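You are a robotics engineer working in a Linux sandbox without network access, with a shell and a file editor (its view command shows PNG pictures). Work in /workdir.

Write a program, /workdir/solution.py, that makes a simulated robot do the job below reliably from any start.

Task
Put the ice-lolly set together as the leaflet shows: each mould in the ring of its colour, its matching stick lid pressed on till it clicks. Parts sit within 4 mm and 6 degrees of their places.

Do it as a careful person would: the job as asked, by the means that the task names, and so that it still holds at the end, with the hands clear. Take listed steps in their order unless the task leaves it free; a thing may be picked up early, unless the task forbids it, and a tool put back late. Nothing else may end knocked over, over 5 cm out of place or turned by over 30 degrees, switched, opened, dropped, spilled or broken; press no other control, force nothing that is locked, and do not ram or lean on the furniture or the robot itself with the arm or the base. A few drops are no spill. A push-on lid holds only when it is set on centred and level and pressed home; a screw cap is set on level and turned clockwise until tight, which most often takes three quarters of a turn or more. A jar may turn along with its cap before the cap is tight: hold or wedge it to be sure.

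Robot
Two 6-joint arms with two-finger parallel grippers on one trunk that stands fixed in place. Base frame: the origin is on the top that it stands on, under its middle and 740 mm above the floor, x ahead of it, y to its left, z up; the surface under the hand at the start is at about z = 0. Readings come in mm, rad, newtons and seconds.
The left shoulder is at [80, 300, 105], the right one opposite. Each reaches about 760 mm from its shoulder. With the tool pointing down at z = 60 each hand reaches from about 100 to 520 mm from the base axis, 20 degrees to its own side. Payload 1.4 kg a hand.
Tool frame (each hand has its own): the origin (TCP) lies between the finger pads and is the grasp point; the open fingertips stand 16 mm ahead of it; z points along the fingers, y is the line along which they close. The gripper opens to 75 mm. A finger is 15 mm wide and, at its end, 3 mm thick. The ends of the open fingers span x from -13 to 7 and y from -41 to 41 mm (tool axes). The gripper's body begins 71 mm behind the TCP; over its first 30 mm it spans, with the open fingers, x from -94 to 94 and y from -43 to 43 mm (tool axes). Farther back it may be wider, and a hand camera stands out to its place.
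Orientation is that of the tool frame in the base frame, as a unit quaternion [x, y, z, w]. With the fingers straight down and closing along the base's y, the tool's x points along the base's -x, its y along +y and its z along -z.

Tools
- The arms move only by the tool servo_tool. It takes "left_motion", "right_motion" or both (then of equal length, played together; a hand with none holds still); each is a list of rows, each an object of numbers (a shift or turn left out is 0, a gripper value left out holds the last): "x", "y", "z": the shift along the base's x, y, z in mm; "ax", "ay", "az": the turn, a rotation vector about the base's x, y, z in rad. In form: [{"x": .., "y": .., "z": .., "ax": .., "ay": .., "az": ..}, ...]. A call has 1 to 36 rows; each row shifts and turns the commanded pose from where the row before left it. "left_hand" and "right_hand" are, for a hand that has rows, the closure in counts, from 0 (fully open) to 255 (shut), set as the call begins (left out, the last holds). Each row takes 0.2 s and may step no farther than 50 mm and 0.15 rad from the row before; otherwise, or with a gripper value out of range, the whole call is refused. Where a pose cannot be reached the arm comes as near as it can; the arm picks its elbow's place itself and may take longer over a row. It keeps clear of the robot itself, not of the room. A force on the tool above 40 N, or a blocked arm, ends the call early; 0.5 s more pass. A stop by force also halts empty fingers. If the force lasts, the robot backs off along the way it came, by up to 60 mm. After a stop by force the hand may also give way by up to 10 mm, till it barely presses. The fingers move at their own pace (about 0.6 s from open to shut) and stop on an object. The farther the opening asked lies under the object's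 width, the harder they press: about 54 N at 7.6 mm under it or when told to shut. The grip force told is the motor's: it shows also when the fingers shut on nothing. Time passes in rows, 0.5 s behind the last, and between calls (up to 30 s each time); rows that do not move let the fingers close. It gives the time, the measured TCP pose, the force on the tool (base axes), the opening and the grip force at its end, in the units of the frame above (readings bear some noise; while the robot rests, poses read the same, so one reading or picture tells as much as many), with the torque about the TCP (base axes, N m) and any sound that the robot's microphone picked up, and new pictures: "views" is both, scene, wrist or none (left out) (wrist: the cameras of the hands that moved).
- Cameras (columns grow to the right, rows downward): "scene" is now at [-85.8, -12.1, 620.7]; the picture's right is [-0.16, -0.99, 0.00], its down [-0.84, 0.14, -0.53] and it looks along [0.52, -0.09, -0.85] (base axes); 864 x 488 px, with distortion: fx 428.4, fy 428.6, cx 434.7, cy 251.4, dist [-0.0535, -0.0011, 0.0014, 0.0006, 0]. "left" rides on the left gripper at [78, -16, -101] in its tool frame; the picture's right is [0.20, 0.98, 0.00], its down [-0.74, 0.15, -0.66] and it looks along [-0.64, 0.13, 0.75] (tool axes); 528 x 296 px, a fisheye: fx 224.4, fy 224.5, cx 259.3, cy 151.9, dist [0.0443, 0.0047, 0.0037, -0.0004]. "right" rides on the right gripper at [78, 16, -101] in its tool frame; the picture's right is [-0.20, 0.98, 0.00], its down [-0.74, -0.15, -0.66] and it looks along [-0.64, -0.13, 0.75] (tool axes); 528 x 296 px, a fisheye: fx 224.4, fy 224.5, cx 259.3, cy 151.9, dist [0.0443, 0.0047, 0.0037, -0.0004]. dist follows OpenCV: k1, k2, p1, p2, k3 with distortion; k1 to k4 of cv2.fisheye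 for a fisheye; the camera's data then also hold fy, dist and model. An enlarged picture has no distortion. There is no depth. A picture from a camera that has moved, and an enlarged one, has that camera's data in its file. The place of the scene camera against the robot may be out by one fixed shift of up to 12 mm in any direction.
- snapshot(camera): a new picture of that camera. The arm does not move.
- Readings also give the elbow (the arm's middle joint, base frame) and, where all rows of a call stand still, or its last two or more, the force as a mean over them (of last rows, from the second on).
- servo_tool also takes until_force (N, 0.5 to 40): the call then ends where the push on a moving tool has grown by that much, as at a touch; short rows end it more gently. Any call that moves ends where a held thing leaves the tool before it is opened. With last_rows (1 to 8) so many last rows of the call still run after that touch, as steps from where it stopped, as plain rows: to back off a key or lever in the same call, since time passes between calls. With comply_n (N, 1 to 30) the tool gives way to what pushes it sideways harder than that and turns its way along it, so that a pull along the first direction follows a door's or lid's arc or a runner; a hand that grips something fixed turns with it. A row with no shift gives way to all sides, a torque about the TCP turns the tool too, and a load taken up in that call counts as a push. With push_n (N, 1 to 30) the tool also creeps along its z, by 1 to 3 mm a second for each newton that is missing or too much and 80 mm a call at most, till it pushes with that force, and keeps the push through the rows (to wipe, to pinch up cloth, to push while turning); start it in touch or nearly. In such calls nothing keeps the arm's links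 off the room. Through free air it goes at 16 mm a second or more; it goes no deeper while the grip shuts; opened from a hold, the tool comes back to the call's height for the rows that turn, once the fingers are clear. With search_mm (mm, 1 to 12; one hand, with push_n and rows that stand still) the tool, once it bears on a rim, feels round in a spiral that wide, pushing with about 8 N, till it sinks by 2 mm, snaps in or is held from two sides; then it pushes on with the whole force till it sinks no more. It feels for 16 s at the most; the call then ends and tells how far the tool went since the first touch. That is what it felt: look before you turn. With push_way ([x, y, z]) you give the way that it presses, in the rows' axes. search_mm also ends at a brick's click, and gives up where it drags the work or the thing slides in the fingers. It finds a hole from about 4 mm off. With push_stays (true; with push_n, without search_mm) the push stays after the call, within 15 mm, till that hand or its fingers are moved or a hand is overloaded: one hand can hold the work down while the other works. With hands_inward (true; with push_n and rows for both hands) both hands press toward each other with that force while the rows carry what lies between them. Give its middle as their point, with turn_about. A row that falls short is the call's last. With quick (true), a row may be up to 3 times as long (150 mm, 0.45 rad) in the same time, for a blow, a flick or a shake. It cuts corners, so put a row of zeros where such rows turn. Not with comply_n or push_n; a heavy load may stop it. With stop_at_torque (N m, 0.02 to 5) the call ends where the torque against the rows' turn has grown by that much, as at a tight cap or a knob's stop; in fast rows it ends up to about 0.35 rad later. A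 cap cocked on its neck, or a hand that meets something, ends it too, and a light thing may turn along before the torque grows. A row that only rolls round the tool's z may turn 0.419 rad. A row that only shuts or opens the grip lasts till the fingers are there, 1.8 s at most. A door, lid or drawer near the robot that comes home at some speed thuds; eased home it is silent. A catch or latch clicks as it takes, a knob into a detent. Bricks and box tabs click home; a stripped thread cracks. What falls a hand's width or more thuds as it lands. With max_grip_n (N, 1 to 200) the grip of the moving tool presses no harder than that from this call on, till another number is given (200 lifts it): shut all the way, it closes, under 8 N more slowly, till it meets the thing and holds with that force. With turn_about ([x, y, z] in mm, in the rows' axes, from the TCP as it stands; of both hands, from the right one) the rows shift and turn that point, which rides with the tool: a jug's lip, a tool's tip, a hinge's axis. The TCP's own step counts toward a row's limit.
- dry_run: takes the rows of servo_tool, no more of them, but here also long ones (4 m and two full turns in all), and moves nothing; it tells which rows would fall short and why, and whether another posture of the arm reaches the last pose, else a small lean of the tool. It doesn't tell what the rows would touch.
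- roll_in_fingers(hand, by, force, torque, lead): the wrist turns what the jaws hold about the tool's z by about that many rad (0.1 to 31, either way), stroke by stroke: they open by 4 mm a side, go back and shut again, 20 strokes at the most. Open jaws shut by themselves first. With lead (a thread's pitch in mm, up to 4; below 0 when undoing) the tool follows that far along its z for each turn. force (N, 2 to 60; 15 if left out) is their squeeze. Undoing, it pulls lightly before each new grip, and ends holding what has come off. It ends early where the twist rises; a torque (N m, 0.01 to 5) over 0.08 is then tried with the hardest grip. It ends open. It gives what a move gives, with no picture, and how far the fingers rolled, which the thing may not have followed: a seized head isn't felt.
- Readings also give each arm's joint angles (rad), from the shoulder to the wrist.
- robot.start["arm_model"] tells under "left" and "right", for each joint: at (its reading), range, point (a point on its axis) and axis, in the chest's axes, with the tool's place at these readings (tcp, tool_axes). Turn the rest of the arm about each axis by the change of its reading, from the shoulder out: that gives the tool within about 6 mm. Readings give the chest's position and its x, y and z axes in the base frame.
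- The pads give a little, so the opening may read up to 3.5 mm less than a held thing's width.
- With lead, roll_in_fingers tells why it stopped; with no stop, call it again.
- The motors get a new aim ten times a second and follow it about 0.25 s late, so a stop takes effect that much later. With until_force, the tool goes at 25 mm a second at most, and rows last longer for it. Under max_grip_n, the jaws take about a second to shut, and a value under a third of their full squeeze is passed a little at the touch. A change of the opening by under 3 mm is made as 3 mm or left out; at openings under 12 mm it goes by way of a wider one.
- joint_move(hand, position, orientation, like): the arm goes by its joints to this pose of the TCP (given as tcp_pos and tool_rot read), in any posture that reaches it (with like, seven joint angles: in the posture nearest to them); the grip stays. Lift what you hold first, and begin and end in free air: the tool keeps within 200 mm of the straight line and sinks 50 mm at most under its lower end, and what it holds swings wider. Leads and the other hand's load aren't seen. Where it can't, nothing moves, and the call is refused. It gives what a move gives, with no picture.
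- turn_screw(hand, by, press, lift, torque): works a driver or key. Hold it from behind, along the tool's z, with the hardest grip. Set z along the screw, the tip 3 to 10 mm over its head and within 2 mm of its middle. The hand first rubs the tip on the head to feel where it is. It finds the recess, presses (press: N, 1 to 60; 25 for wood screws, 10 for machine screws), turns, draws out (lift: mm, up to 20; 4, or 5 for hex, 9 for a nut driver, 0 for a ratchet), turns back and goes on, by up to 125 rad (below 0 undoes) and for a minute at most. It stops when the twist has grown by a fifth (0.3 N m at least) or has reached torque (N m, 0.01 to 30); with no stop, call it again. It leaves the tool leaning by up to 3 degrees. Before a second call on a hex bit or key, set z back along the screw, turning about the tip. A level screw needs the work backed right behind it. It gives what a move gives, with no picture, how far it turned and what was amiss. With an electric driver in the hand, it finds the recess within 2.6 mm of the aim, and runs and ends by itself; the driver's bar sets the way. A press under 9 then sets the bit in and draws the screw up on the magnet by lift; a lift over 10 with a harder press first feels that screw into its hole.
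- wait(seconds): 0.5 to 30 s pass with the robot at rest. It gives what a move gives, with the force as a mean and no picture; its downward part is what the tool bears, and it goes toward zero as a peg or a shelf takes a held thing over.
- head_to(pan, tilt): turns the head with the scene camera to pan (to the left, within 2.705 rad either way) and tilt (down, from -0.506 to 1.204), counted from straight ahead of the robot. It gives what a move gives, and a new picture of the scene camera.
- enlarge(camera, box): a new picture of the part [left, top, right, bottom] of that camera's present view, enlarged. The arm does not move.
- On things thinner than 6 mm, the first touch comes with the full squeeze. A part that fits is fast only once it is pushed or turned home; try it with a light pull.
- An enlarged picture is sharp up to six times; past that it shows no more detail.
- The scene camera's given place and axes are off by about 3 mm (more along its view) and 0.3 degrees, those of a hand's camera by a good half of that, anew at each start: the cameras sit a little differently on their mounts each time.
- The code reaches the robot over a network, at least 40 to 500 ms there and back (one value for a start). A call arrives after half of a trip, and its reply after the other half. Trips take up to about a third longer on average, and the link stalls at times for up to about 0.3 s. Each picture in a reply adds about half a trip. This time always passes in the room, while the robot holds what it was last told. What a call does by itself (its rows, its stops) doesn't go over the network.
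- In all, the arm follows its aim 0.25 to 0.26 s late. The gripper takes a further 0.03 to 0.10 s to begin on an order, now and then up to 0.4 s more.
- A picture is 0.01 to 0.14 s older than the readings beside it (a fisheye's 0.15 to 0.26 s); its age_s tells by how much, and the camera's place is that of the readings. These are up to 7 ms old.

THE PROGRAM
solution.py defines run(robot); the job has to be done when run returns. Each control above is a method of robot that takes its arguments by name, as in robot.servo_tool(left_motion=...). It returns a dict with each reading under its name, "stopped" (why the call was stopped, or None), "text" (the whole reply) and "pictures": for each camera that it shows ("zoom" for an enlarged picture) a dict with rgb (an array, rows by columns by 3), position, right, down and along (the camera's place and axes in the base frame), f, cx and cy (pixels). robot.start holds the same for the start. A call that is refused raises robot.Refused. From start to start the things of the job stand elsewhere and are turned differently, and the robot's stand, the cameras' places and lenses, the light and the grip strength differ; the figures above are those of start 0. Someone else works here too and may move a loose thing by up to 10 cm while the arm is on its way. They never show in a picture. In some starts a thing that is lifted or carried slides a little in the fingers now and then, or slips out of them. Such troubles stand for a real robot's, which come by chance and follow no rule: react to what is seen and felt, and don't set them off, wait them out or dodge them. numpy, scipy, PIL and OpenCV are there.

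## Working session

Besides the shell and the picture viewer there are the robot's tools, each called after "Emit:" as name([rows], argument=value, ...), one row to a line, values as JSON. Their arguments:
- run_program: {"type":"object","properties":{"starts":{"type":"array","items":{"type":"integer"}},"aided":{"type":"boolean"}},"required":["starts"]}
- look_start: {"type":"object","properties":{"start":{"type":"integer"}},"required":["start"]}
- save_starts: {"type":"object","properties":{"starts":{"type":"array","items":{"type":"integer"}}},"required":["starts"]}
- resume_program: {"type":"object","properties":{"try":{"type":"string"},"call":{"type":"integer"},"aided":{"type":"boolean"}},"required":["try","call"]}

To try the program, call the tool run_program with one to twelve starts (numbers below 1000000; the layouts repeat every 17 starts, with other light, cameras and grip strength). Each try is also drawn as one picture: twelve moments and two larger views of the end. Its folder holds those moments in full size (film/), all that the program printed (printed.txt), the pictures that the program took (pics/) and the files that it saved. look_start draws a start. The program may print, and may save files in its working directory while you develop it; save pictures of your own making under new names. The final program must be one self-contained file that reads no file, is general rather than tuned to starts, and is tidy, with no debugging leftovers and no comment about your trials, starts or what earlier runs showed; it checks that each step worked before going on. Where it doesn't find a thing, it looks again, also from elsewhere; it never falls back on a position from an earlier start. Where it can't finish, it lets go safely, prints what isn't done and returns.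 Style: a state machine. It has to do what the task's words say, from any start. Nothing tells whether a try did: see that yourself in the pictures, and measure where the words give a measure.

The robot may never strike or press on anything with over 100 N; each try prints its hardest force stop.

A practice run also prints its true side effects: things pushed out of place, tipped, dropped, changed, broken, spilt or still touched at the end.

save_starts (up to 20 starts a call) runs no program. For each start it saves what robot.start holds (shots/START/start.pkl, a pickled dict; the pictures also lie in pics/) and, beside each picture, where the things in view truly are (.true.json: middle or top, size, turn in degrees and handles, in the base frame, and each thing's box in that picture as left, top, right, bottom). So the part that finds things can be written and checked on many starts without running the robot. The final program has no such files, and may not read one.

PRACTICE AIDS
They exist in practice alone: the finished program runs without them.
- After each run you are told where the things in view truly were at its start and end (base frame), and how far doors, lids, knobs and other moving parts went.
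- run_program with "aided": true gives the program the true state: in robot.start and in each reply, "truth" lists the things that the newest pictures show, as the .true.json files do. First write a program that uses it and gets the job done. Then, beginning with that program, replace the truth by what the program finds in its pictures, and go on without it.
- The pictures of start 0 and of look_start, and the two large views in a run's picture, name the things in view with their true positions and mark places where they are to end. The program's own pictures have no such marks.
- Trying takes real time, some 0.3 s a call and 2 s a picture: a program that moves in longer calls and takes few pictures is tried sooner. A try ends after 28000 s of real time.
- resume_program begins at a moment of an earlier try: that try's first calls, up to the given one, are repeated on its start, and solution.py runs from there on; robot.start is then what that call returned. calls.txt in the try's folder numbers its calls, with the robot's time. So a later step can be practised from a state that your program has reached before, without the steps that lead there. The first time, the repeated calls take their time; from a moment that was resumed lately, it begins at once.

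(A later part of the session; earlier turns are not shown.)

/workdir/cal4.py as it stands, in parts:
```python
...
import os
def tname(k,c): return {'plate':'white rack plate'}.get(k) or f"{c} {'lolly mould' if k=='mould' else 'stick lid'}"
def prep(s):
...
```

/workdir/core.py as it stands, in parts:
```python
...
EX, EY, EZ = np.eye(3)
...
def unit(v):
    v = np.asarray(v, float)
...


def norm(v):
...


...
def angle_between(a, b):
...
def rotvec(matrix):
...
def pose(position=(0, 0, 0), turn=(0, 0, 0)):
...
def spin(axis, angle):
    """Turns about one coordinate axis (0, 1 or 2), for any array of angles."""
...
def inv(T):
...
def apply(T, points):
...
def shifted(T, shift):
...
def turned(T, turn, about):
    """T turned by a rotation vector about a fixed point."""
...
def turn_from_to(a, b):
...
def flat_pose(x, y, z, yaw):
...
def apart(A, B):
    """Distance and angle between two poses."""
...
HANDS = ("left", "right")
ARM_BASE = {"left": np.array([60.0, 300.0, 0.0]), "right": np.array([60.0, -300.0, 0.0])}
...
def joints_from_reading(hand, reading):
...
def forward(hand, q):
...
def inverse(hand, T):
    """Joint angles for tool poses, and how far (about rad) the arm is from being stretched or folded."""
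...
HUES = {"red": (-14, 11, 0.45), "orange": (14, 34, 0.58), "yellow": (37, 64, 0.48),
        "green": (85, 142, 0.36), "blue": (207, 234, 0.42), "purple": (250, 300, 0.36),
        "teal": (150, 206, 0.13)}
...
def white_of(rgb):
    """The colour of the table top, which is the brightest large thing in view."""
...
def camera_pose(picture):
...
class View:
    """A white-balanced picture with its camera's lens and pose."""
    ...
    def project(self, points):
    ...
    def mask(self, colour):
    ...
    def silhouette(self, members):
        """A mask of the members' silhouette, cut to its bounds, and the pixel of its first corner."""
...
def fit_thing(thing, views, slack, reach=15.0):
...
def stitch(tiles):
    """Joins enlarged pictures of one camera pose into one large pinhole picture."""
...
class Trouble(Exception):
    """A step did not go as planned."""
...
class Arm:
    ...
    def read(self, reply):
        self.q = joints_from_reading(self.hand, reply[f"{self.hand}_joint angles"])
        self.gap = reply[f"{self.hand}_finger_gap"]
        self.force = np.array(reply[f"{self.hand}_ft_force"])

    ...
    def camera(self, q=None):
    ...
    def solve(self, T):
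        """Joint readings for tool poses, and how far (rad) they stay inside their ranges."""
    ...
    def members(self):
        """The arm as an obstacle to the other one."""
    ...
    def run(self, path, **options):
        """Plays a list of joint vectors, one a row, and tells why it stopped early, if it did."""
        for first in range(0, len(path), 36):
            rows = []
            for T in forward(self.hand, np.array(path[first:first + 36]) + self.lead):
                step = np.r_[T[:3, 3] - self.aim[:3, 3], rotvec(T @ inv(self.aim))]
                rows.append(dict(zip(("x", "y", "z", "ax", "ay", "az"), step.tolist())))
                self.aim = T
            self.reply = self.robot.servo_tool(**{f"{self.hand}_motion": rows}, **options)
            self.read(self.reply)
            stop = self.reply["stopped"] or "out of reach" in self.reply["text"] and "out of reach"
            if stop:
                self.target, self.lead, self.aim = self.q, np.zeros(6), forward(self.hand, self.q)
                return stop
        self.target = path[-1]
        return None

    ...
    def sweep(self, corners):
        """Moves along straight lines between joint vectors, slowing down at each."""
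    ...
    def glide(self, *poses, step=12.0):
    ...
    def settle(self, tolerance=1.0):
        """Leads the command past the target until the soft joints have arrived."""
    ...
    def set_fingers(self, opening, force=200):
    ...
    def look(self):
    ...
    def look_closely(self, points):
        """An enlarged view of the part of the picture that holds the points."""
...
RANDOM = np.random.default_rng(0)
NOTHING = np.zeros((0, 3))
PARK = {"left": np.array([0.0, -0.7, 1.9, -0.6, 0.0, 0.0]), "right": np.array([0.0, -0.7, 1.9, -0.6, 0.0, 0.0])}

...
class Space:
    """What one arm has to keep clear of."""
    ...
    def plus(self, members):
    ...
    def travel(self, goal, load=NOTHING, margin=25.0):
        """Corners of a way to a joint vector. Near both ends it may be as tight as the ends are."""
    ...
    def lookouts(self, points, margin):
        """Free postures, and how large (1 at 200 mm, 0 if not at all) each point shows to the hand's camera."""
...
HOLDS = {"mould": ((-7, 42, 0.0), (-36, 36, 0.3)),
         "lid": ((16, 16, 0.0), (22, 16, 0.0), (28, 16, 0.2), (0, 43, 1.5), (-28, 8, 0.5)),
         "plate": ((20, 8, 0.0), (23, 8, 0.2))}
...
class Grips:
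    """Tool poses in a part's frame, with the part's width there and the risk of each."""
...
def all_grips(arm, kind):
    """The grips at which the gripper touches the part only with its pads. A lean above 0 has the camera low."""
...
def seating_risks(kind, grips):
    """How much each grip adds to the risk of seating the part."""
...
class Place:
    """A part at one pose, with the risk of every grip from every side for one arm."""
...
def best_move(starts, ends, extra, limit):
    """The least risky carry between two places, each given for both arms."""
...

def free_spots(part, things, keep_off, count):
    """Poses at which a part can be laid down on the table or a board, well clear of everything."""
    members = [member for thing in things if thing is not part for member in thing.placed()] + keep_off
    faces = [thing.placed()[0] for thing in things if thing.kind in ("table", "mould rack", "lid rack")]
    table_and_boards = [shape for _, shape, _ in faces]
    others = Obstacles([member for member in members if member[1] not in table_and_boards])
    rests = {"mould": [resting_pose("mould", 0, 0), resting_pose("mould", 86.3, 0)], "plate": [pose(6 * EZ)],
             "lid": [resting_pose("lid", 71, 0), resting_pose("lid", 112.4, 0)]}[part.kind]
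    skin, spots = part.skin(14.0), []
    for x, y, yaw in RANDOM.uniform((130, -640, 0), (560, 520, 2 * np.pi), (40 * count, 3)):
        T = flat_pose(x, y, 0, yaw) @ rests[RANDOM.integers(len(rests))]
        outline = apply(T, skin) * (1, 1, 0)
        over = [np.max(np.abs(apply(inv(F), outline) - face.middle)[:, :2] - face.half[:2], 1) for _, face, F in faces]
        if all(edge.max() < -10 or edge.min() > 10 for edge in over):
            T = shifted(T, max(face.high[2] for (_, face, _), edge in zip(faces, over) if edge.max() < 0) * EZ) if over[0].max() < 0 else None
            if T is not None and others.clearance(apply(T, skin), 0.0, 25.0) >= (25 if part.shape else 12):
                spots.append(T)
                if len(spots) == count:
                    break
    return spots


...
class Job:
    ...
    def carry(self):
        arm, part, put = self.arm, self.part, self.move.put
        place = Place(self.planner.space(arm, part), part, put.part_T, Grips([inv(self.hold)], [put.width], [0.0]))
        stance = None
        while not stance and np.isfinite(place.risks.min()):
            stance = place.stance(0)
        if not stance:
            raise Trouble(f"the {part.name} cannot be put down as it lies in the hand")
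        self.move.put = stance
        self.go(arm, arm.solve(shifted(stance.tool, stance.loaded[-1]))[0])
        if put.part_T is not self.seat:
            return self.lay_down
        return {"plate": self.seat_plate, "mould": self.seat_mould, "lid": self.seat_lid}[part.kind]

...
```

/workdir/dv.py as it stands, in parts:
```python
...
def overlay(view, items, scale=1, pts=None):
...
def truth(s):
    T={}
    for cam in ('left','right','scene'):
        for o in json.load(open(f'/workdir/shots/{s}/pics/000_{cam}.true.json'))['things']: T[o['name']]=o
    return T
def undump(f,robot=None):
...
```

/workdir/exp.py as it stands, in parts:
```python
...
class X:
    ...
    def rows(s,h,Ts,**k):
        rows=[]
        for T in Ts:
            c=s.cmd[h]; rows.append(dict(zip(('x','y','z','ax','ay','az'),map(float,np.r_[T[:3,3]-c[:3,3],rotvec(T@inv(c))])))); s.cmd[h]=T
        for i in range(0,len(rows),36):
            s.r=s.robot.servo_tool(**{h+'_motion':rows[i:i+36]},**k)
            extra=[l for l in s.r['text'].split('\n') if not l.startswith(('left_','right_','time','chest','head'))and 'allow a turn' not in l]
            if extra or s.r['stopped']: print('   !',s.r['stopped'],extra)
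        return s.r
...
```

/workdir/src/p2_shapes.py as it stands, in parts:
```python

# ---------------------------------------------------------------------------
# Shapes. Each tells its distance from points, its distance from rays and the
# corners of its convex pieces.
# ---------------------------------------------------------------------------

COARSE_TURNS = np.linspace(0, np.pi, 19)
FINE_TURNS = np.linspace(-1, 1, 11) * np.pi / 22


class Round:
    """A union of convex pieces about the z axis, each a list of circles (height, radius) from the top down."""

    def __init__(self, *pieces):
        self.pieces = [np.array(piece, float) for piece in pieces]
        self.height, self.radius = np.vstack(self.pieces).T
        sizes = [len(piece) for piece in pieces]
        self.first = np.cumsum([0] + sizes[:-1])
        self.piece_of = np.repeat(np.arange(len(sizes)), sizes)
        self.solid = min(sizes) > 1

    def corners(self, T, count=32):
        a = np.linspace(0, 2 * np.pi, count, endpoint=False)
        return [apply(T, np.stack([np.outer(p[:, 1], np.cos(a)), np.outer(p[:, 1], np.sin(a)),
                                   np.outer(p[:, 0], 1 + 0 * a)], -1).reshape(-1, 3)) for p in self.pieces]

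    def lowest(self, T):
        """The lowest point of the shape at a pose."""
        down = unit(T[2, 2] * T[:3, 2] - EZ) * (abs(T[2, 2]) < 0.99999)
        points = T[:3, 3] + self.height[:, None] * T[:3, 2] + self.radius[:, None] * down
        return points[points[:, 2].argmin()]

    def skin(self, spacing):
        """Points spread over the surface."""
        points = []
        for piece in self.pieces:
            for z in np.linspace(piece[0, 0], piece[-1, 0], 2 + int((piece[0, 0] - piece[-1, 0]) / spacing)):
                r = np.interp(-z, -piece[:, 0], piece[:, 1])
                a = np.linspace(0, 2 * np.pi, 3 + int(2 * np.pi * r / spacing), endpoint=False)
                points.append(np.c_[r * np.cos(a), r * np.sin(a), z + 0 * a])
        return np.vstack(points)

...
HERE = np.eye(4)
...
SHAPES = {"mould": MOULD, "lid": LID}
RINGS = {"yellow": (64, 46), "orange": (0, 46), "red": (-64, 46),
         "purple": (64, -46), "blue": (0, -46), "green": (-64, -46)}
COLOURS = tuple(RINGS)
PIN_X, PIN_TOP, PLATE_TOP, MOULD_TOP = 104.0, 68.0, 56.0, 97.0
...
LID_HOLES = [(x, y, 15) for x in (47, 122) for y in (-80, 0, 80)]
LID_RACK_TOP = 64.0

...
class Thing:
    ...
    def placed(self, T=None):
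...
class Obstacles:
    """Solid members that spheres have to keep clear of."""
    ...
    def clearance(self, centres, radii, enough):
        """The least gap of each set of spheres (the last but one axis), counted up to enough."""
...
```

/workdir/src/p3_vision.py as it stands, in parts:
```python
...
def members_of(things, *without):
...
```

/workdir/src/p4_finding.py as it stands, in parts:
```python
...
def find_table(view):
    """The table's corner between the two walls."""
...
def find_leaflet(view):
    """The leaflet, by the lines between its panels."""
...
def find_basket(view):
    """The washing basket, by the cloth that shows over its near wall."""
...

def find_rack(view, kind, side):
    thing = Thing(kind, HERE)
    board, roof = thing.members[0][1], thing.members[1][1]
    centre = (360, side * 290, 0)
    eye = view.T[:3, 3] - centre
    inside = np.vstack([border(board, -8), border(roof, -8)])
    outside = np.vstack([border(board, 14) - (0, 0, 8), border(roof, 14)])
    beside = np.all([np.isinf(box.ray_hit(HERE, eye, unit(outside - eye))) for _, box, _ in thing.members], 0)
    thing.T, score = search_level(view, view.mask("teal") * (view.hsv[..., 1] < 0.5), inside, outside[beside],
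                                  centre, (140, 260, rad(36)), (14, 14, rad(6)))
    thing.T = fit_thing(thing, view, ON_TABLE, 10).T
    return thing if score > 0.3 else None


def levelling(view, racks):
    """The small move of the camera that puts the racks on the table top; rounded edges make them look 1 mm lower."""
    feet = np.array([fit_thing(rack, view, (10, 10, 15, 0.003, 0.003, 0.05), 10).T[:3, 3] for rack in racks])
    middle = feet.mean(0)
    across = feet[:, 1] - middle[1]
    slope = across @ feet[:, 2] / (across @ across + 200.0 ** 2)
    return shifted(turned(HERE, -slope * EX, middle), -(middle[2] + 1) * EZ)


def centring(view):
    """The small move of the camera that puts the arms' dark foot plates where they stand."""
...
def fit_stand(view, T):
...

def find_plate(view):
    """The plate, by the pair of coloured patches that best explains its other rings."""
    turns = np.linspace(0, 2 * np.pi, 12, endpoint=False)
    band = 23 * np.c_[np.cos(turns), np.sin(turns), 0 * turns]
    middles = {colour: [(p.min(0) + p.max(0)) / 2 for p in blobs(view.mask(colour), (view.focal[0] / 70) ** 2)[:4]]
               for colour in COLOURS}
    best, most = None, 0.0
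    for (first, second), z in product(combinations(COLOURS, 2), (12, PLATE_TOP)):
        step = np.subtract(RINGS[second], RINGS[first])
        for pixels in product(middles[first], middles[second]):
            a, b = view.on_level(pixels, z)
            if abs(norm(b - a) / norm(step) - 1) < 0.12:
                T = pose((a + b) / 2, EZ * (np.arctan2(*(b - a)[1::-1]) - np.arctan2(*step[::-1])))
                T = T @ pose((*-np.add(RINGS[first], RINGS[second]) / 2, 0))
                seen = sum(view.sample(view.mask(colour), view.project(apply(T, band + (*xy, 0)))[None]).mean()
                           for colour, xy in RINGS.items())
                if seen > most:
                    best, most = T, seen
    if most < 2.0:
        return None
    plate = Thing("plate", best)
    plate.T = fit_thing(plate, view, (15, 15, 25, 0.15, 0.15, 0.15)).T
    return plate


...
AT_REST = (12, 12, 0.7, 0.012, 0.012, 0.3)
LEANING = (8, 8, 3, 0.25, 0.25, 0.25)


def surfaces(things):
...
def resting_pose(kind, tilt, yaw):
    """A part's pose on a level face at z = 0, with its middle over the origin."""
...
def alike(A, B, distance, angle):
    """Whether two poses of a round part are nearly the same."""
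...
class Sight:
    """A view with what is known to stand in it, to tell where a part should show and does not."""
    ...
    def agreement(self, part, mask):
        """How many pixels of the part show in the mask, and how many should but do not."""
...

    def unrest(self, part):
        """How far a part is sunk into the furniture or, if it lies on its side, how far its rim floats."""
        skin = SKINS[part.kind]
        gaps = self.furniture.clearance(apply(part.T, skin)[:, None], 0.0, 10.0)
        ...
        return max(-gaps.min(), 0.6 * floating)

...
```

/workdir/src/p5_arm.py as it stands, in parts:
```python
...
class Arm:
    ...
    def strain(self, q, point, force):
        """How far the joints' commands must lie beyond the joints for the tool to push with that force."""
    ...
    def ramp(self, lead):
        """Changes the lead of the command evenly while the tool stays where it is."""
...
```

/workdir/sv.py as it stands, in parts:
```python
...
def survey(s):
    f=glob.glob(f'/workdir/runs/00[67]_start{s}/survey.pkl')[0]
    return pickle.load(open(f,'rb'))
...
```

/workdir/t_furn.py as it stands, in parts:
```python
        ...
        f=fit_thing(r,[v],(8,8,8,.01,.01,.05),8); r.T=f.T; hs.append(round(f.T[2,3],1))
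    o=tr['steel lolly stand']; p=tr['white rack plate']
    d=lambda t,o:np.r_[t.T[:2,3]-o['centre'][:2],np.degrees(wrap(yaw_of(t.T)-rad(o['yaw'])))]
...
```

```bash
cd /workdir && cat > ed.py <<'EOF'
def sub(p,old,new,count=1):
    s=open(p).read()
    assert old in s,(p,old[:60])
    open(p,'w').write(s.replace(old,new,count))
def between(p,a,b,new):
    s=open(p).read(); i=s.index(a); j=s.index(b,i) if b else len(s)
    open(p,'w').write(s[:i]+new+s[j:])
EOF
python3 - <<'EOF'
from ed import *
p='src/p6_planning.py'
sub(p,'''PARK = {"left": np.array([0.0, -0.7, 1.9, -0.6, 0.0, 0.0]), "right": np.array([0.0, -0.7, 1.9, -0.6, 0.0, 0.0])}''','PARK = np.array([0.0, -0.7, 1.9, -0.6, 0.0, 0.0])')
between(p,'def free_spots(',None,'''RESTS = {"mould": [resting_pose("mould", 0, 0)] * 3 + [resting_pose("mould", 86.3, 0)], "plate": [pose(6 * EZ)],
         "lid": [resting_pose("lid", 71, 0), resting_pose("lid", 112.4, 0)]}


def free_spots(part, things, keep_off, eye):
    """Poses on the table or a board, well clear of everything and in sight of the scene camera."""
    faces = [thing.placed()[0] for thing in things if thing.kind in ("table", "mould rack", "lid rack")]
    others = Obstacles([member for member in members_of(things, part) + keep_off
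                        if all(member[1] is not face for _, face, _ in faces)])
    skin, rests = part.skin(14.0), RESTS[part.kind]
    for x, y, yaw in RANDOM.uniform((130, -640, 0), (560, 520, 2 * np.pi), (6000, 3)):
        T = flat_pose(x, y, 0, yaw) @ rests[RANDOM.integers(len(rests))]
        table, *boards = [np.max(np.abs(apply(inv(F) @ T, skin) - face.middle)[:, :2] - face.half[:2], 1)
                          for _, face, F in faces]
        if table.max() < -60 and all(beyond.max() < -10 or beyond.min() > 10 for beyond in boards):
            T = shifted(T, BOARD_TOP * any(beyond.max() < 0 for beyond in boards) * EZ)
            sight_line = part.middle(T) + np.outer(np.arange(30, 200, 8.0), unit(eye - part.middle(T)))
            if (others.clearance(apply(T, skin), 0.0, 25.0) >= (25 if part.shape else 12)
                    and others.clearance(sight_line, 0.0, 12.0) >= 12):
                yield T


GOOD_RISK, REGRIP_RISK, DEAD_END_RISK, WORST_RISK = 2.5, 1.2, 9.0, 16.0


class Planner:
    """Chooses the next carry of a part, given everything on the table."""

    def __init__(self, arms, things):
        self.arms, self.things = arms, things
        self.grips = {(arm, kind): all_grips(arm, kind) for arm in arms for kind in HOLDS}
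        self.eye = None
        self.failed = []

    def space(self, arm, *without):
        other_arm = [member for other in self.arms if other is not arm for member in other.members()]
        return Space(arm, members_of(self.things, *without) + other_arm)

    def places(self, part, T, also=(), wanted=(True, True)):
        places = [Place(self.space(arm, part).plus(list(also)), part, T, self.grips[arm, part.kind], some)
                  for arm, some in zip(self.arms, wanted)]
        for place, tool in product(places, self.failed):
            place.risks += 2.0 * (norm(place.tools[..., :3, :] @ (0, 0, -60, 1) - apply(tool, -60 * EZ)) < 25)
        return places

    def to_seat(self, part, seat):
        """The carry to the seat or, if that is much safer, to a spot from which the seat is easily reached."""
        starts, ends = self.places(part, part.T), self.places(part, seat)
        direct = best_move(starts, ends, lambda grips: seating_risks(part.kind, grips), WORST_RISK)
        if direct and direct.risk < GOOD_RISK:
            return direct
        return self.aside(part, seat, [], direct.risk - REGRIP_RISK if direct else WORST_RISK) or direct

    def aside(self, part, seat, keep_off, limit=WORST_RISK):
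        """The carry to a free spot for which the risk of this and the following carry is least."""
        starts, ends = self.places(part, part.T), self.places(part, seat)
        if not best_move(starts, starts, lambda grips: 0.0, 2 * limit):
            return None
        wanted = [np.isfinite(np.minimum(a.risks.min(1), b.risks.min(1))) for a, b in zip(starts, ends)]
        best = None
        for count, T in enumerate(free_spots(part, self.things, keep_off, self.eye)):
            if count > (200 if limit > DEAD_END_RISK or not best else 70 if limit > GOOD_RISK else 0):
                break
            spots = self.places(part, T, keep_off, wanted)
            second = best_move(spots, ends, lambda grips: seating_risks(part.kind, grips), min(limit, DEAD_END_RISK))
            onward = second.risk if second else DEAD_END_RISK
            first = onward < limit and best_move(starts, spots, lambda grips: 0.0, limit - onward)
            if first:
                best, limit = first, first.risk + onward
        return best

    def pick_risk(self, part, also=()):
        places = self.places(part, part.T, also)
        move = best_move(places, places, lambda grips: 0.0, WORST_RISK)
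        return move.risk if move else np.inf

    def stance_for(self, arm, part, hold, width, T):
        """How the arm can put down at a pose a part that it holds in that way."""
        places = [Place(self.space(arm, part), part, T, Grips([inv(hold)], [width], [0.0]))]
        move = best_move(places, places, lambda grips: 0.0, 2 * WORST_RISK)
        return move and move.put
''')
p='src/p2_shapes.py'
sub(p,'LID_RACK_TOP = 64.0','BOARD_TOP, LID_RACK_TOP = 8.0, 64.0')

p='src/p4_finding.py'
sub(p,'''    def unrest(self, part):''','''    def confirms(self, thing):
        """Whether nothing in the view speaks against a thing being where it is believed to be."""
        if thing.shape:
            shown, missing = self.agreement(thing, self.view.mask(thing.colour))
            return missing <= 0.2 * shown + 0.1 * self.view.silhouette(thing.placed())[0].sum()
        if thing.kind == "plate":
            fit = fit_thing(thing, self.view, NEARBY, 8, self.things)
        elif thing.kind == "stand" and not any(other.seated for other in self.things):
            fit = fit_stand(self.view, thing.T)
        else:
            return True
        distance, angle = apart(fit.T, thing.T)
        return fit.count > 20 and fit.share > 0.35 and distance < 4 and angle < 0.04

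    def unrest(self, part):''')
sub(p,'''LEANING = (8, 8, 3, 0.25, 0.25, 0.25)
''','''LEANING = (8, 8, 3, 0.25, 0.25, 0.25)
NEARBY = (4, 4, 3, 0.04, 0.04, 0.12)
''')

open('src/p7_job.py','w').write('''

# ---------------------------------------------------------------------------
# The job
# ---------------------------------------------------------------------------

# The leaflet's steps, each a kind of part and the colours that it may take in any order.
STEPS = [("plate", (None,))] + [(kind, row) for kind in ("mould", "lid") for row in (COLOURS[:3], COLOURS[3:])]
PARTS = [(kind, colour) for kind, colours in STEPS for colour in colours]
RACKS = (("mould rack", 1), ("lid rack", -1))
GRIP_FORCE = {"plate": 200, "mould": 30, "lid": 200}
PRESS_FORCES = (8, 14, 20, 26, 32)
HEAD = {"pan": -0.12, "tilt": 0.97}
IN_HAND = (4, 4, 4, 0.15, 0.15, 0.15)
LEVEL = (4, 4, 2, 0.004, 0.004, 0.02)
MOST_TROUBLES = 30


def carried(tool, old, new, round_part):
    """The tool pose that follows a part from one pose to another; a round part's turn about its axis is left out."""
    turn = turn_from_to(old[:3, 2], new[:3, 2]) if round_part else rotvec(new @ inv(old))
    return shifted(turned(tool, turn, old[:3, 3]), new[:3, 3] - old[:3, 3])


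def extent(members, margin):
    """Points that bound the members with a margin."""
    corners = np.vstack([points for _, shape, T in members for points in shape.corners(T, 8)])
    return np.vstack([corners + margin * way for way in np.vstack([np.eye(3), -np.eye(3)])])


def at(part, T, distance, angle):
    return alike(part.T, T, distance, angle) and (part.shape or apart(part.T, T)[1] < angle)


class Job:
    """The state machine. Each state is a method that returns the next one."""

    def __init__(self, robot):
        self.robot = robot
        self.arms = [Arm(robot, hand) for hand in HANDS]
        self.things = [Thing("robot", HERE)]
        self.planner = Planner(self.arms, self.things)
        self.white = self.lens = None
        self.level = HERE
        self.part = self.seat = self.arm = self.take = self.put = self.hold = None
        self.to_seat = False
        self.troubles = 0

    def run(self, state):
        while state:
            try:
                state = state()
            except (Trouble, self.robot.Refused) as trouble:
                print(f"{state.__name__}: {trouble}")
                self.troubles += 1
                state = self.recover if self.troubles < MOST_TROUBLES else self.give_up

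    # What is known

    def known(self, kind, colour=None):
        return next((thing for thing in self.things if (thing.kind, thing.colour) == (kind, colour)), None)

    def note(self, thing):
        if thing:
            self.things[:] = [other for other in self.things if other.name != thing.name] + [thing]

    def seat_of(self, kind, colour):
        plate, mould = self.known("plate"), self.known("mould", colour)
        if kind == "lid" and mould and mould.seated:
            return mould.T
        plate_T = plate.T if kind != "plate" and plate and plate.seated else self.known("stand").T @ pose(PLATE_TOP * EZ)
        return plate_T if kind == "plate" else plate_T @ pose((*RINGS[colour], MOULD_TOP - PLATE_TOP))

    def finished_set(self):
        return members_of([Thing(kind, self.seat_of(kind, colour), colour) for kind, colour in PARTS])

    def undone(self):
        return [name for name in PARTS if not (self.known(*name) and self.known(*name).seated)]

    def next_step(self):
        steps = ([(kind, colour) for colour in colours if (kind, colour) in self.undone()] for kind, colours in STEPS)
        return next(filter(None, steps), [])

    # Moving and looking

    def go(self, arm, q, margin=25.0):
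        holding = arm is self.arm and self.hold is not None
        load = apply(self.hold, self.part.skin()) if holding else NOTHING
        arm.sweep(self.planner.space(arm, self.part if holding else None).travel(q, load, margin))

    def park(self, keep=None):
        for arm in self.arms:
            if arm is not keep and norm(arm.target - PARK) > 0.2:
                self.go(arm, PARK)

    def scene_view(self, picture):
        return View(picture, self.white, self.level @ camera_pose(picture))

    def scene_close_up(self, points):
        pixels = self.lens.project(points)
        half = np.clip((np.ptp(pixels, axis=0) / (16, 9)).max() * np.array([8, 4.5]), (96, 54), self.lens.size / 2)
        middle = np.clip((pixels.min(0) + pixels.max(0)) / 2, half, self.lens.size - half)
        box = [int(n) for n in np.r_[middle - half, middle + half]]
        return self.scene_view(self.robot.enlarge(camera="scene", box=box)["pictures"]["zoom"])

    def mosaic(self):
        width, height = self.lens.size
        tile = np.array([304, 171])
        corners = product(np.linspace(0, width - tile[0], 3), np.linspace(0, height - tile[1], 3))
        boxes = [[int(n) for n in (*corner, *(corner + tile))] for corner in corners]
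        return self.scene_view(stitch([self.robot.enlarge(camera="scene", box=box)["pictures"]["zoom"] for box in boxes]))

    def measure(self, thing, view, slack, reach=12.0):
        """Moves a thing to where the view shows it, if it does."""
        fit = fit_thing(thing, view, slack, reach, self.things)
        good = fit.count >= 30 and fit.share > 0.55
        if good:
            thing.T = fit.T
        return good

    def find_parts(self, view):
        sight = Sight(view, self.things)
        for colour in COLOURS:
            self.things += sight.find_parts(colour, [kind for kind in SHAPES if not self.known(kind, colour)])

    def take_stock(self, view):
        """Forgets what the view contradicts and finds what is missing."""
        for thing in (find_leaflet(view), find_basket(view), *(find_rack(view, *rack) for rack in RACKS)):
            self.note(thing)
        sight = Sight(view, self.things)
        self.things[:] = [thing for thing in self.things if sight.confirms(thing)]
        for kind, find in (("stand", find_stand), ("plate", find_plate)):
            if not self.known(kind):
                self.note(find(view))
        self.find_parts(view)

    def measure_hold(self, also=()):
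        """Finds how the part lies in the hand, where it may have slid, and returns the view."""
        arm, part = self.arm, self.part
        if arm.gap < self.take.width - 4.5:
            raise Trouble(f"the {part.name} is no longer in the hand")
        part.T = arm.tool() @ self.hold
        view = arm.look_closely(extent(part.placed() + list(also), 10))
        for turn, reach in product((0, 0.25, -0.25, 0.5, -0.5), (8, 21)):
            part.T = arm.tool() @ spin(1, turn) @ self.hold
            if self.measure(part, view, IN_HAND, reach):
                self.hold = inv(arm.tool()) @ part.T
                return view
        raise Trouble(f"the {part.name} cannot be made out in the hand")

    def bring(self, T, height, step=8.0, settle=True):
        """Moves the held part to that height over a pose."""
        tool = self.arm.tool(self.arm.target)
        self.arm.glide(carried(tool, tool @ self.hold, shifted(T, height * EZ), self.part.shape), step=step)
        if settle:
            self.arm.settle()
        self.part.T = self.arm.tool() @ self.hold

    # States

    def begin(self):
        """Raises the arms out of the scene camera's sight, sets that camera true and finds everything."""
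        for arm in self.arms:
            raised = arm.q - (0, 0.35, 0, 0, 0, 0)
            arm.sweep([raised, np.r_[PARK[0], raised[1:]], PARK])
        picture = self.robot.head_to(**HEAD)["pictures"]["scene"]
        self.white = white_of(picture["rgb"])
        self.lens = self.scene_view(picture)
        view = self.mosaic()
        told = view.T
        view.T = levelling(view, [find_rack(view, *rack) for rack in RACKS]) @ view.T
        view.T = centring(view) @ view.T
        self.level = view.T @ inv(told)
        self.lens.T = self.level @ self.lens.T
        self.planner.eye = view.T[:3, 3]
        self.note(find_table(view))
        self.take_stock(view)
        return self.calibrate

    def calibrate(self):
        """Shows each hand's camera the things on its side of the table from several postures."""
        points = np.array([apply(T, shape.height.max() * EZ) for thing in self.things if thing.sure
                           for colour, shape, T in thing.placed() if colour in COLOURS])
        for arm in self.arms:
            self.park(keep=arm)
            own = points[np.argsort(norm(points - ARM_BASE[arm.hand] - 300 * EX))[:6 if arm.hand == "left" else 12]]
            visited, doubt = [], 32.0
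            while len(visited) < 5 or doubt > 8:
                if len(visited) == 12:
                    raise Trouble(f"the {arm.hand} arm could not be calibrated")
                margin = 30 + doubt
                q, seen = self.planner.space(arm).lookouts(own, margin)
                novelty = np.min([norm((q - old) * (1.5, 1.5, 1.5, 1, 1, 0.6)) for old in visited or [PARK]], 0)
                visited.append(q[np.argmax(np.minimum(seen.sum(1), 5) * np.minimum(novelty, 1.5 if visited else 0.1))])
                self.go(arm, visited[-1], margin)
                miss = arm.learn(arm.look(), self.things, doubt)
                doubt = np.clip(max(1.5 * miss, 0.6 * doubt), 7, 32)
        return self.check

    def check(self):
        """Makes sure with the scene camera that everything is where it is believed to be."""
        self.park()
        sight = Sight(self.scene_view(self.robot.snapshot(camera="scene")["pictures"]["scene"]), self.things)
        return self.choose if all(sight.confirms(thing) for thing in self.things) else self.survey

    def survey(self):
        self.park()
        self.take_stock(self.mosaic())
        return self.choose

    def search(self):
        raise Trouble("something is missing")

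    def choose(self):
        """Picks the next part and plans its carry."""
        if not self.known("stand") or not all(self.known(*name) for name in PARTS):
            return self.search
        step = [self.known(*name) for name in self.next_step()]
        if not step:
            return self.finish
        for part in step:
            seat = self.seat_of(part.kind, part.colour)
            move = self.planner.to_seat(part, seat)
            if move:
                self.part, self.seat, self.take, self.put, self.arm = part, seat, move.take, move.put, move.take.arm
                self.to_seat = move.put.part_T is seat
                return self.reach
        raise Trouble(f"no way to take the {step[0].name}")

    def reach(self):
        """Brings the open hand before the part and looks at it closely."""
        arm, part, take = self.arm, self.part, self.take
        self.park(keep=arm)
        arm.set_fingers(take.opening)
        self.go(arm, arm.solve(shifted(take.tool, take.empty[-1]))[0])
        arm.learn(arm.look(), self.things, 7.0)
        view = arm.look_closely(extent(part.placed(), 14))
        if not (self.measure(part, view, NEARBY) and at(part, take.part_T, 8, 0.2)):
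            raise Trouble(f"the {part.name} is not where it was")
        part.sure = True
        take.tool = carried(take.tool, take.part_T, part.T, part.shape)
        return self.grasp

    def grasp(self):
        """Takes the part and lifts it."""
        arm, part, take = self.arm, self.part, self.take
        arm.glide(*[shifted(take.tool, shift) for shift in take.empty[::-1]], take.tool)
        arm.settle()
        arm.set_fingers(0, GRIP_FORCE[part.kind])
        if not take.width - 4.5 < arm.gap < take.width + 3.5:
            raise Trouble(f"the fingers closed to {arm.gap} mm on the {part.name}")
        arm.opening, self.hold = take.width, inv(take.tool) @ part.T
        part.seated = part.cleared = False
        arm.glide(*[shifted(take.tool, shift) for shift in take.loaded], step=9)
        self.measure_hold()
        return self.carry

    def carry(self):
        """Takes the part to where it is to be put down, as it now lies in the hand."""
        arm, part = self.arm, self.part
        put = self.planner.stance_for(arm, part, self.hold, self.take.width, self.put.part_T)
        if not put:
            raise Trouble(f"the {part.name} cannot be put down as it lies in the hand")
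        self.put, planned = put, self.hold
        self.go(arm, arm.solve(shifted(put.tool, put.loaded[-1]))[0])
        self.measure_hold()
        if not alike(self.hold, planned, 5, 0.1):
            return self.carry
        if not self.to_seat:
            return self.lay_down
        return {"plate": self.seat_plate, "mould": self.seat_mould, "lid": self.seat_lid}[part.kind]

    def lay_down(self):
        put = self.put
        tool = carried(put.tool, put.tool @ self.hold, put.part_T, self.part.shape)
        self.arm.settle()
        self.arm.glide(*[shifted(tool, shift) for shift in put.loaded[::-1]], shifted(tool, 1.0 * EZ), step=6)
        self.part.T = put.part_T
        return self.release

    def seat_plate(self):
        """Lines the plate up with the pins as the scene camera sees both, and lowers it."""
        plate, target = self.part, self.seat
        for _ in range(5):
            self.bring(target, 25)
            believed = plate.T
            if not self.measure(plate, self.scene_close_up(extent(plate.placed(), 10)), (5, 5, 0.3, 0.002, 0.002, 0.03)):
                raise Trouble("the plate cannot be made out over the stand")
            target = believed @ inv(plate.T) @ self.seat
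            if norm((apply(plate.T, PIN_X * np.outer((-1, 1), EX)) - apply(self.seat, PIN_X * np.outer((-1, 1), EX)))[:, :2]).max() < 1.5:
                break
        self.bring(target, 1, step=4, settle=False)
        self.measure_hold()
        if not alike(plate.T, target, 6, 0.05):
            raise Trouble("the plate did not go down over the pins")
        plate.T = self.seat
        return self.release

    def seat_mould(self):
        """Lines the mould up with its ring as the hand's camera sees both, and lowers it without pushing."""
        mould, plate = self.part, Thing("plate", self.known("plate").T)
        self.bring(self.seat, 52)
        view = self.measure_hold([member for member in plate.placed() if member[0] == mould.colour])
        fit = fit_thing(plate, view, LEVEL, 8, [thing for thing in self.things if thing.shape])
        if fit.count < 40:
            raise Trouble(f"the {mould.colour} ring is not where it was")
        target = fit.T @ inv(plate.T) @ self.seat
        self.bring(target, 47)
        self.bring(target, 2, step=6, settle=False)
        mould.T = self.seat
        return self.release

    def seat_lid(self):
        """Lines the lid up with its mould as the hand's camera sees both, and sets it in."""
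        lid, mould = self.part, self.known("mould", self.part.colour)
        for height in (58, 13, 12):
            self.bring(mould.T, height)
            view = self.measure_hold(mould.placed())
            if not self.measure(mould, view, (3, 3, 2, 0.01, 0.01, 0.01), 8):
                raise Trouble(f"the {mould.name} is not where it was")
            if height < 20 and norm((lid.T - mould.T)[:2, 3]) < 1.2:
                break
        self.bring(mould.T, 0, step=3, settle=False)
        self.measure_hold(mould.placed())
        return self.press

    def press(self):
        """Presses the lid straight down, harder and harder, until it clicks."""
        arm, lid = self.arm, self.part
        rest = arm.lead
        for force in PRESS_FORCES:
            arm.ramp(rest + arm.strain(arm.target, lid.T[:3, 3], -force * EZ))
            lid.seated = "click" in arm.reply["text"]
            if lid.seated:
                break
        arm.ramp(rest)
        self.measure_hold()
        return self.release

    def release(self):
        arm = self.arm
        arm.set_fingers(self.put.opening)
        self.hold = None
        tool = arm.tool(arm.target)
        arm.glide(*[shifted(tool, shift) for shift in self.put.empty])
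        return self.verify

    def verify(self):
        """Measures with the scene camera where the part has come to rest."""
        part = self.part
        self.park()
        if not self.measure(part, self.scene_close_up(extent(part.placed(), 15)), NEARBY):
            part.sure = part.seated = False
            return self.survey
        part.seated = self.to_seat and at(part, self.seat, 3, 0.06) and (part.seated or part.kind != "lid")
        return self.check

    def recover(self):
        return None

    def give_up(self):
        return None

    def finish(self):
        self.park()
        return None


def run(robot):
    job = Job(robot)
    job.run(job.begin)
''')
EOF
./build.sh
cat > dev.py <<'EOF'
"""Development wrapper: logs calls, states and fits to files in the run's folder."""
import sys, pickle, time, traceback, json, glob, os, copyreg
sys.path.insert(0,'/workdir')
import core
from core import *
from dv import overlay, undump
np.set_printoptions(precision=1,suppress=True,linewidth=200)
cv2.setNumThreads(1)
LOG=open('log.txt','w'); TRACK=open('track.txt','w')
def log(*a): print(*a,file=LOG,flush=True)
class Proxy:
    def __init__(s,robot,n=0): s.r=robot; s.start=robot.start; s.Refused=robot.Refused; s.n=n; s.truth={}; s.note(robot.start); s.t=0
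    def note(s,rep):
        t=rep.get('truth') or []
        for o in (t['things'] if isinstance(t,dict) else t): s.truth[o['name']]=o
    def __getattr__(s,name):
        f=getattr(s.r,name)
        def call(**k):
            s.n+=1; rep=f(**k); s.note(rep)
            if name=='servo_tool':
                s.t=rep['time']
                extra=[l for l in rep['text'].split('\n') if l and not l.startswith(('left_','right_','time','chest','head','truth')) and 'allow a turn' not in l]
                h='left' if 'left_motion' in k else 'right'; a=JOB.arms[HANDS.index(h)]
                q=joints_from_reading(h,rep[h+'_joint angles']); T=forward(h,q); qc=inverse(h,a.aim)[0]
                opts={x:v for x,v in k.items() if not x.endswith('motion')}
                who=sys._getframe(3).f_code.co_name; G=forward(h,qc-a.lead)
                print(json.dumps([h,who,JOB.hold is not None,a.q.tolist(),qc.tolist(),q.tolist(),rep[h+'_ft_force'],rep[h+'_torque']]),file=TRACK,flush=True)
                log(f"   #{s.n} t{rep['time']} {h[0]} {who} {len(k[h+'_motion'])} {opts or ''} off",T[:3,3]-G[:3,3],f"{np.degrees(apart(T,G)[1]):.1f}d F",rep[h+'_ft_force'],'gap',rep[h+'_finger_gap'],*(['**',rep['stopped'],extra] if extra or rep['stopped'] else []))
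            return rep
        return call
JOB=None; FITS=[0]
def tname(t): return {'plate':'white rack plate','stand':'steel lolly stand'}.get(t.kind) or f"{t.colour} {'lolly mould' if t.kind=='mould' else 'stick lid'}"
def brief(t): return f"{t.name} {t.middle()} t{np.degrees(np.arccos(np.clip(t.T[2,2],-1,1))):.0f}{'' if t.sure else ' unsure'}"
_fit=core.fit_thing
def fit_thing_logged(thing,view,slack,reach=15.0,among=()):
    f=_fit(thing,view,slack,reach,among)
    who=sys._getframe(1).f_code.co_name
    if who=='measure': who=sys._getframe(2).f_code.co_name
    if who not in('locate','find_rack','levelling','find_plate','<listcomp>','confirms'):
        FITS[0]+=1; n=FITS[0]
        turn=angle_between(f.T[:3,2],thing.T[:3,2]) if thing.shape else apart(f.T,thing.T)[1]
        o=JOB.robot.truth.get(tname(thing)); tr=''
        if o: tr=f"| vs truth {(thing.middle(f.T)+(11*EZ if thing.kind=='plate' else 0))-o['centre']} t{o['tilt']}"
        log(f"  fit{n} {who} {thing.name} at",f.T[:3,3],f"t{np.degrees(np.arccos(min(1,f.T[2,2]))):.1f} moved",f.T[:3,3]-thing.T[:3,3],f"{np.degrees(turn):.1f}d n={f.count} share={f.share:.2f}",tr)
        cv2.imwrite(f'fit{n:03d}.jpg',overlay(view,[(s,T) for c,s,T in thing.placed(f.T) if c in HUES]),[1,80])
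    return f
core.fit_thing=fit_thing_logged
_conf=Sight.confirms
def confirms(self,thing):
    r=_conf(self,thing)
    if not r:
        FITS[0]+=1; log(f'  fit{FITS[0]} NOT CONFIRMED',brief(thing),self.agreement(thing,self.view.mask(thing.colour)) if thing.shape else '')
        cv2.imwrite(f'fit{FITS[0]:03d}.jpg',overlay(self.view,[(s,T) for c,s,T in thing.placed()]),[1,80])
    return r
Sight.confirms=confirms
_fp=Sight.find_parts
def find_parts(self,colour,kinds):
    r=_fp(self,colour,kinds)
    if JOB.robot.n>15:
        for p in r: log('  found',brief(p))
    return r
Sight.find_parts=find_parts
_learn=Arm.learn
def learn(self,view,things,doubt):
    n=len(self.marks); m=_learn(self,view,things,doubt); FITS[0]+=1
    e=self.error
    log(f"  fit{FITS[0]} learn {self.hand} doubt {doubt:.0f} miss {m:.1f} marks +{len(self.marks)-n} q",self.q,'err',np.degrees(e[:6]),e[6:9])
    cv2.imwrite(f'fit{FITS[0]:03d}.jpg',overlay(view,[(s,T) for t in things for c,s,T in t.placed() if c in COLOURS and apply(inv(view.T),T[:3,3])[2]>60],2),[1,70])
    return m
Arm.learn=learn
def slim(cls,drop):
    def make(o): return (object.__new__,(cls,),{k:v for k,v in vars(o).items() if k not in drop})
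    return make
class Pk(pickle.Pickler):
    dispatch_table={**copyreg.dispatch_table,View:slim(View,('image','hsv','masks','edges')),Planner:slim(Planner,('grips',))}
    def persistent_id(s,o): return 'robot' if isinstance(o,Proxy) else None
def dump(job,f): Pk(open(f,'wb')).dump(job)
def wrap_state(name):
    f=getattr(Job,name)
    def g(self):
        t=time.process_time(); log(f"> {name} {self.part.name if self.part and name not in ('choose','check','survey') else ''} call {self.robot.n}")
        if name in SAVE_AT: dump(self,f'state_{self.robot.n}_{name}.pkl')
        try: r=f(self)
        except Exception as e: log('!!',name,repr(e)); dump(self,f'trouble_{self.robot.n}.pkl'); raise
        if name=='choose' and r and r.__name__=='reach':
            take,put=self.take,self.put; G=inv(take.part_T)@take.tool
            log(f"  PLAN {brief(self.part)} {take.arm.hand} w{take.width} lean {np.degrees(np.arctan2(np.hypot(G[0,2],G[1,2]),-G[2,2]))*np.sign(-G[2,0]):.0f} at",G[:3,3],'to','SEAT' if self.to_seat else put.part_T[:3,3],f"t{np.degrees(np.arccos(min(1,put.part_T[2,2]))):.0f} ways",*[np.round(w).astype(int).tolist() for w in (take.empty,take.loaded,put.loaded,put.empty)],f'cpu {time.process_time()-t:.1f}')
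            COUNT['carries']+=1
        if name=='verify': log('  VERIFIED' if self.part.seated else '  rests',brief(self.part))
        if STOP and STOP(self,name): return None
        return r
    g.__name__=name; setattr(Job,name,g)
SAVE_AT=('choose','seat_lid','press','recover','seat_plate'); STOP=None; COUNT={'carries':0}
STATES=[n for n in 'begin check survey calibrate inspect search choose reach grasp carry lay_down seat_plate seat_mould seat_lid press release verify recover unload finish give_up rake drag'.split() if hasattr(Job,n)]
for n in STATES: wrap_state(n)
def run(robot,resume=None,state=None):
    global JOB
    t=time.time()
    if resume:
        _,n,name=os.path.basename(resume)[:-4].split('_',2); P=Proxy(robot,int(n)); JOB=undump('/workdir/runs/'+resume,P)
        JOB.planner.grips=Planner(JOB.arms,JOB.things).grips
        for thing in JOB.things: thing.shape=SHAPES.get(thing.kind); thing.members=Thing(thing.kind,thing.T,thing.colour).members
    else: P=Proxy(robot); JOB=Job(P); name='begin'
    import builtins
    core.print=lambda *a: log('PRINT',*a)
    try: JOB.run(getattr(JOB,state or name))
    except Exception: log(traceback.format_exc()); print(traceback.format_exc()[-500:])
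    print(f'calls {P.n} undone {len(JOB.undone())} carries {COUNT["carries"]} troubles {JOB.troubles} real {time.time()-t:.0f}s cpu {time.process_time():.0f}s')
EOF
cat > lg.sh <<'EOF'
#!/bin/bash
# lg.sh run start [width]: log without plain moves
grep -v "^   #[^*]*$" /workdir/runs/$1_start$2/log.txt | cut -c1-${3:-200}
EOF
cat > solution.py <<'EOF'
import sys
sys.path.insert(0,'/workdir')
import dev, core
core.STEPS[:]=[("plate",(None,)),("mould",("red",)),("lid",("red",)),("mould",("orange",)),("lid",("orange",))]
def run(robot): dev.run(robot)
EOF
```

```text
(no output)
```

Emit:
run_program(starts=[3], aided=true)

```text
start 3: the program ran to its end; ended at 256 s after 118 calls; force stops 0; side effects: lo red lid is still touched; picture: runs/018_start3/film.png
truly, at the start (base frame, mm): steel lolly stand middle [351.0, -1.0, 34.0], turned 169.0 degrees; white rack plate middle [204.0, -303.0, 25.0], turned -90.0 degrees; green lolly mould middle [451.0, 339.0, 51.0], turned -43.0 degrees; purple lolly mould middle [456.0, 230.0, 51.0], turned 78.0 degrees; orange lolly mould middle [419.0, 161.0, 51.0], turned -140.0 degrees; yellow lolly mould middle [189.0, 376.0, 51.0], turned 124.0 degrees; red lolly mould middle [175.0, 234.0, 51.0], turned -69.0 degrees; blue lolly mould middle [280.0, 195.0, 51.0], turned -90.0 degrees; blue stick lid middle [445.0, -156.0, 24.0], turned 114.0 degrees; yellow stick lid middle [573.0, -418.0, 24.0], turned -109.0 degrees; red stick lid middle [404.0, -399.0, 56.0], turned -100.0 degrees; orange stick lid middle [357.0, -229.0, 56.0], turned -100.0 degrees; green stick lid middle [343.0, -308.0, 56.0], turned -100.0 degrees; purple stick lid middle [330.0, -386.0, 56.0], turned -100.0 degrees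; right mould board middle [297.0, -300.0, 32.0], turned -100.0 degrees; left mould board middle [325.0, 275.0, 22.0], turned -90.0 degrees
truly, at the end (base frame, mm): steel lolly stand middle [351.0, -1.0, 34.0], turned 169.0 degrees; white rack plate middle [352.0, -1.0, 67.0], turned 169.0 degrees; green lolly mould middle [451.0, 339.0, 51.0], turned -43.0 degrees; purple lolly mould middle [456.0, 230.0, 51.0], turned 78.0 degrees; orange lolly mould middle [419.0, 161.0, 51.0], turned -140.0 degrees; yellow lolly mould middle [189.0, 376.0, 51.0], turned 124.0 degrees; red lolly mould middle [406.0, -59.0, 55.0], turned -114.0 degrees; blue lolly mould middle [280.0, 195.0, 51.0], turned -90.0 degrees; blue stick lid middle [445.0, -156.0, 24.0], turned 114.0 degrees; yellow stick lid middle [573.0, -418.0, 24.0], turned -109.0 degrees; red stick lid middle [406.0, -60.0, 101.0], turned -33.0 degrees; orange stick lid middle [357.0, -229.0, 56.0], turned -100.0 degrees; green stick lid middle [343.0, -308.0, 56.0], turned -100.0 degrees; purple stick lid middle [330.0, -386.0, 56.0], turned -100.0 degrees; leaflet middle [626.0, -26.0, 133.0], turned -92.0 degrees; right mould board middle [297.0, -300.0, 32.0], turned -100.0 degrees
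calls 118 undone 11 carries 3 troubles 1 real 133s cpu 18s
```

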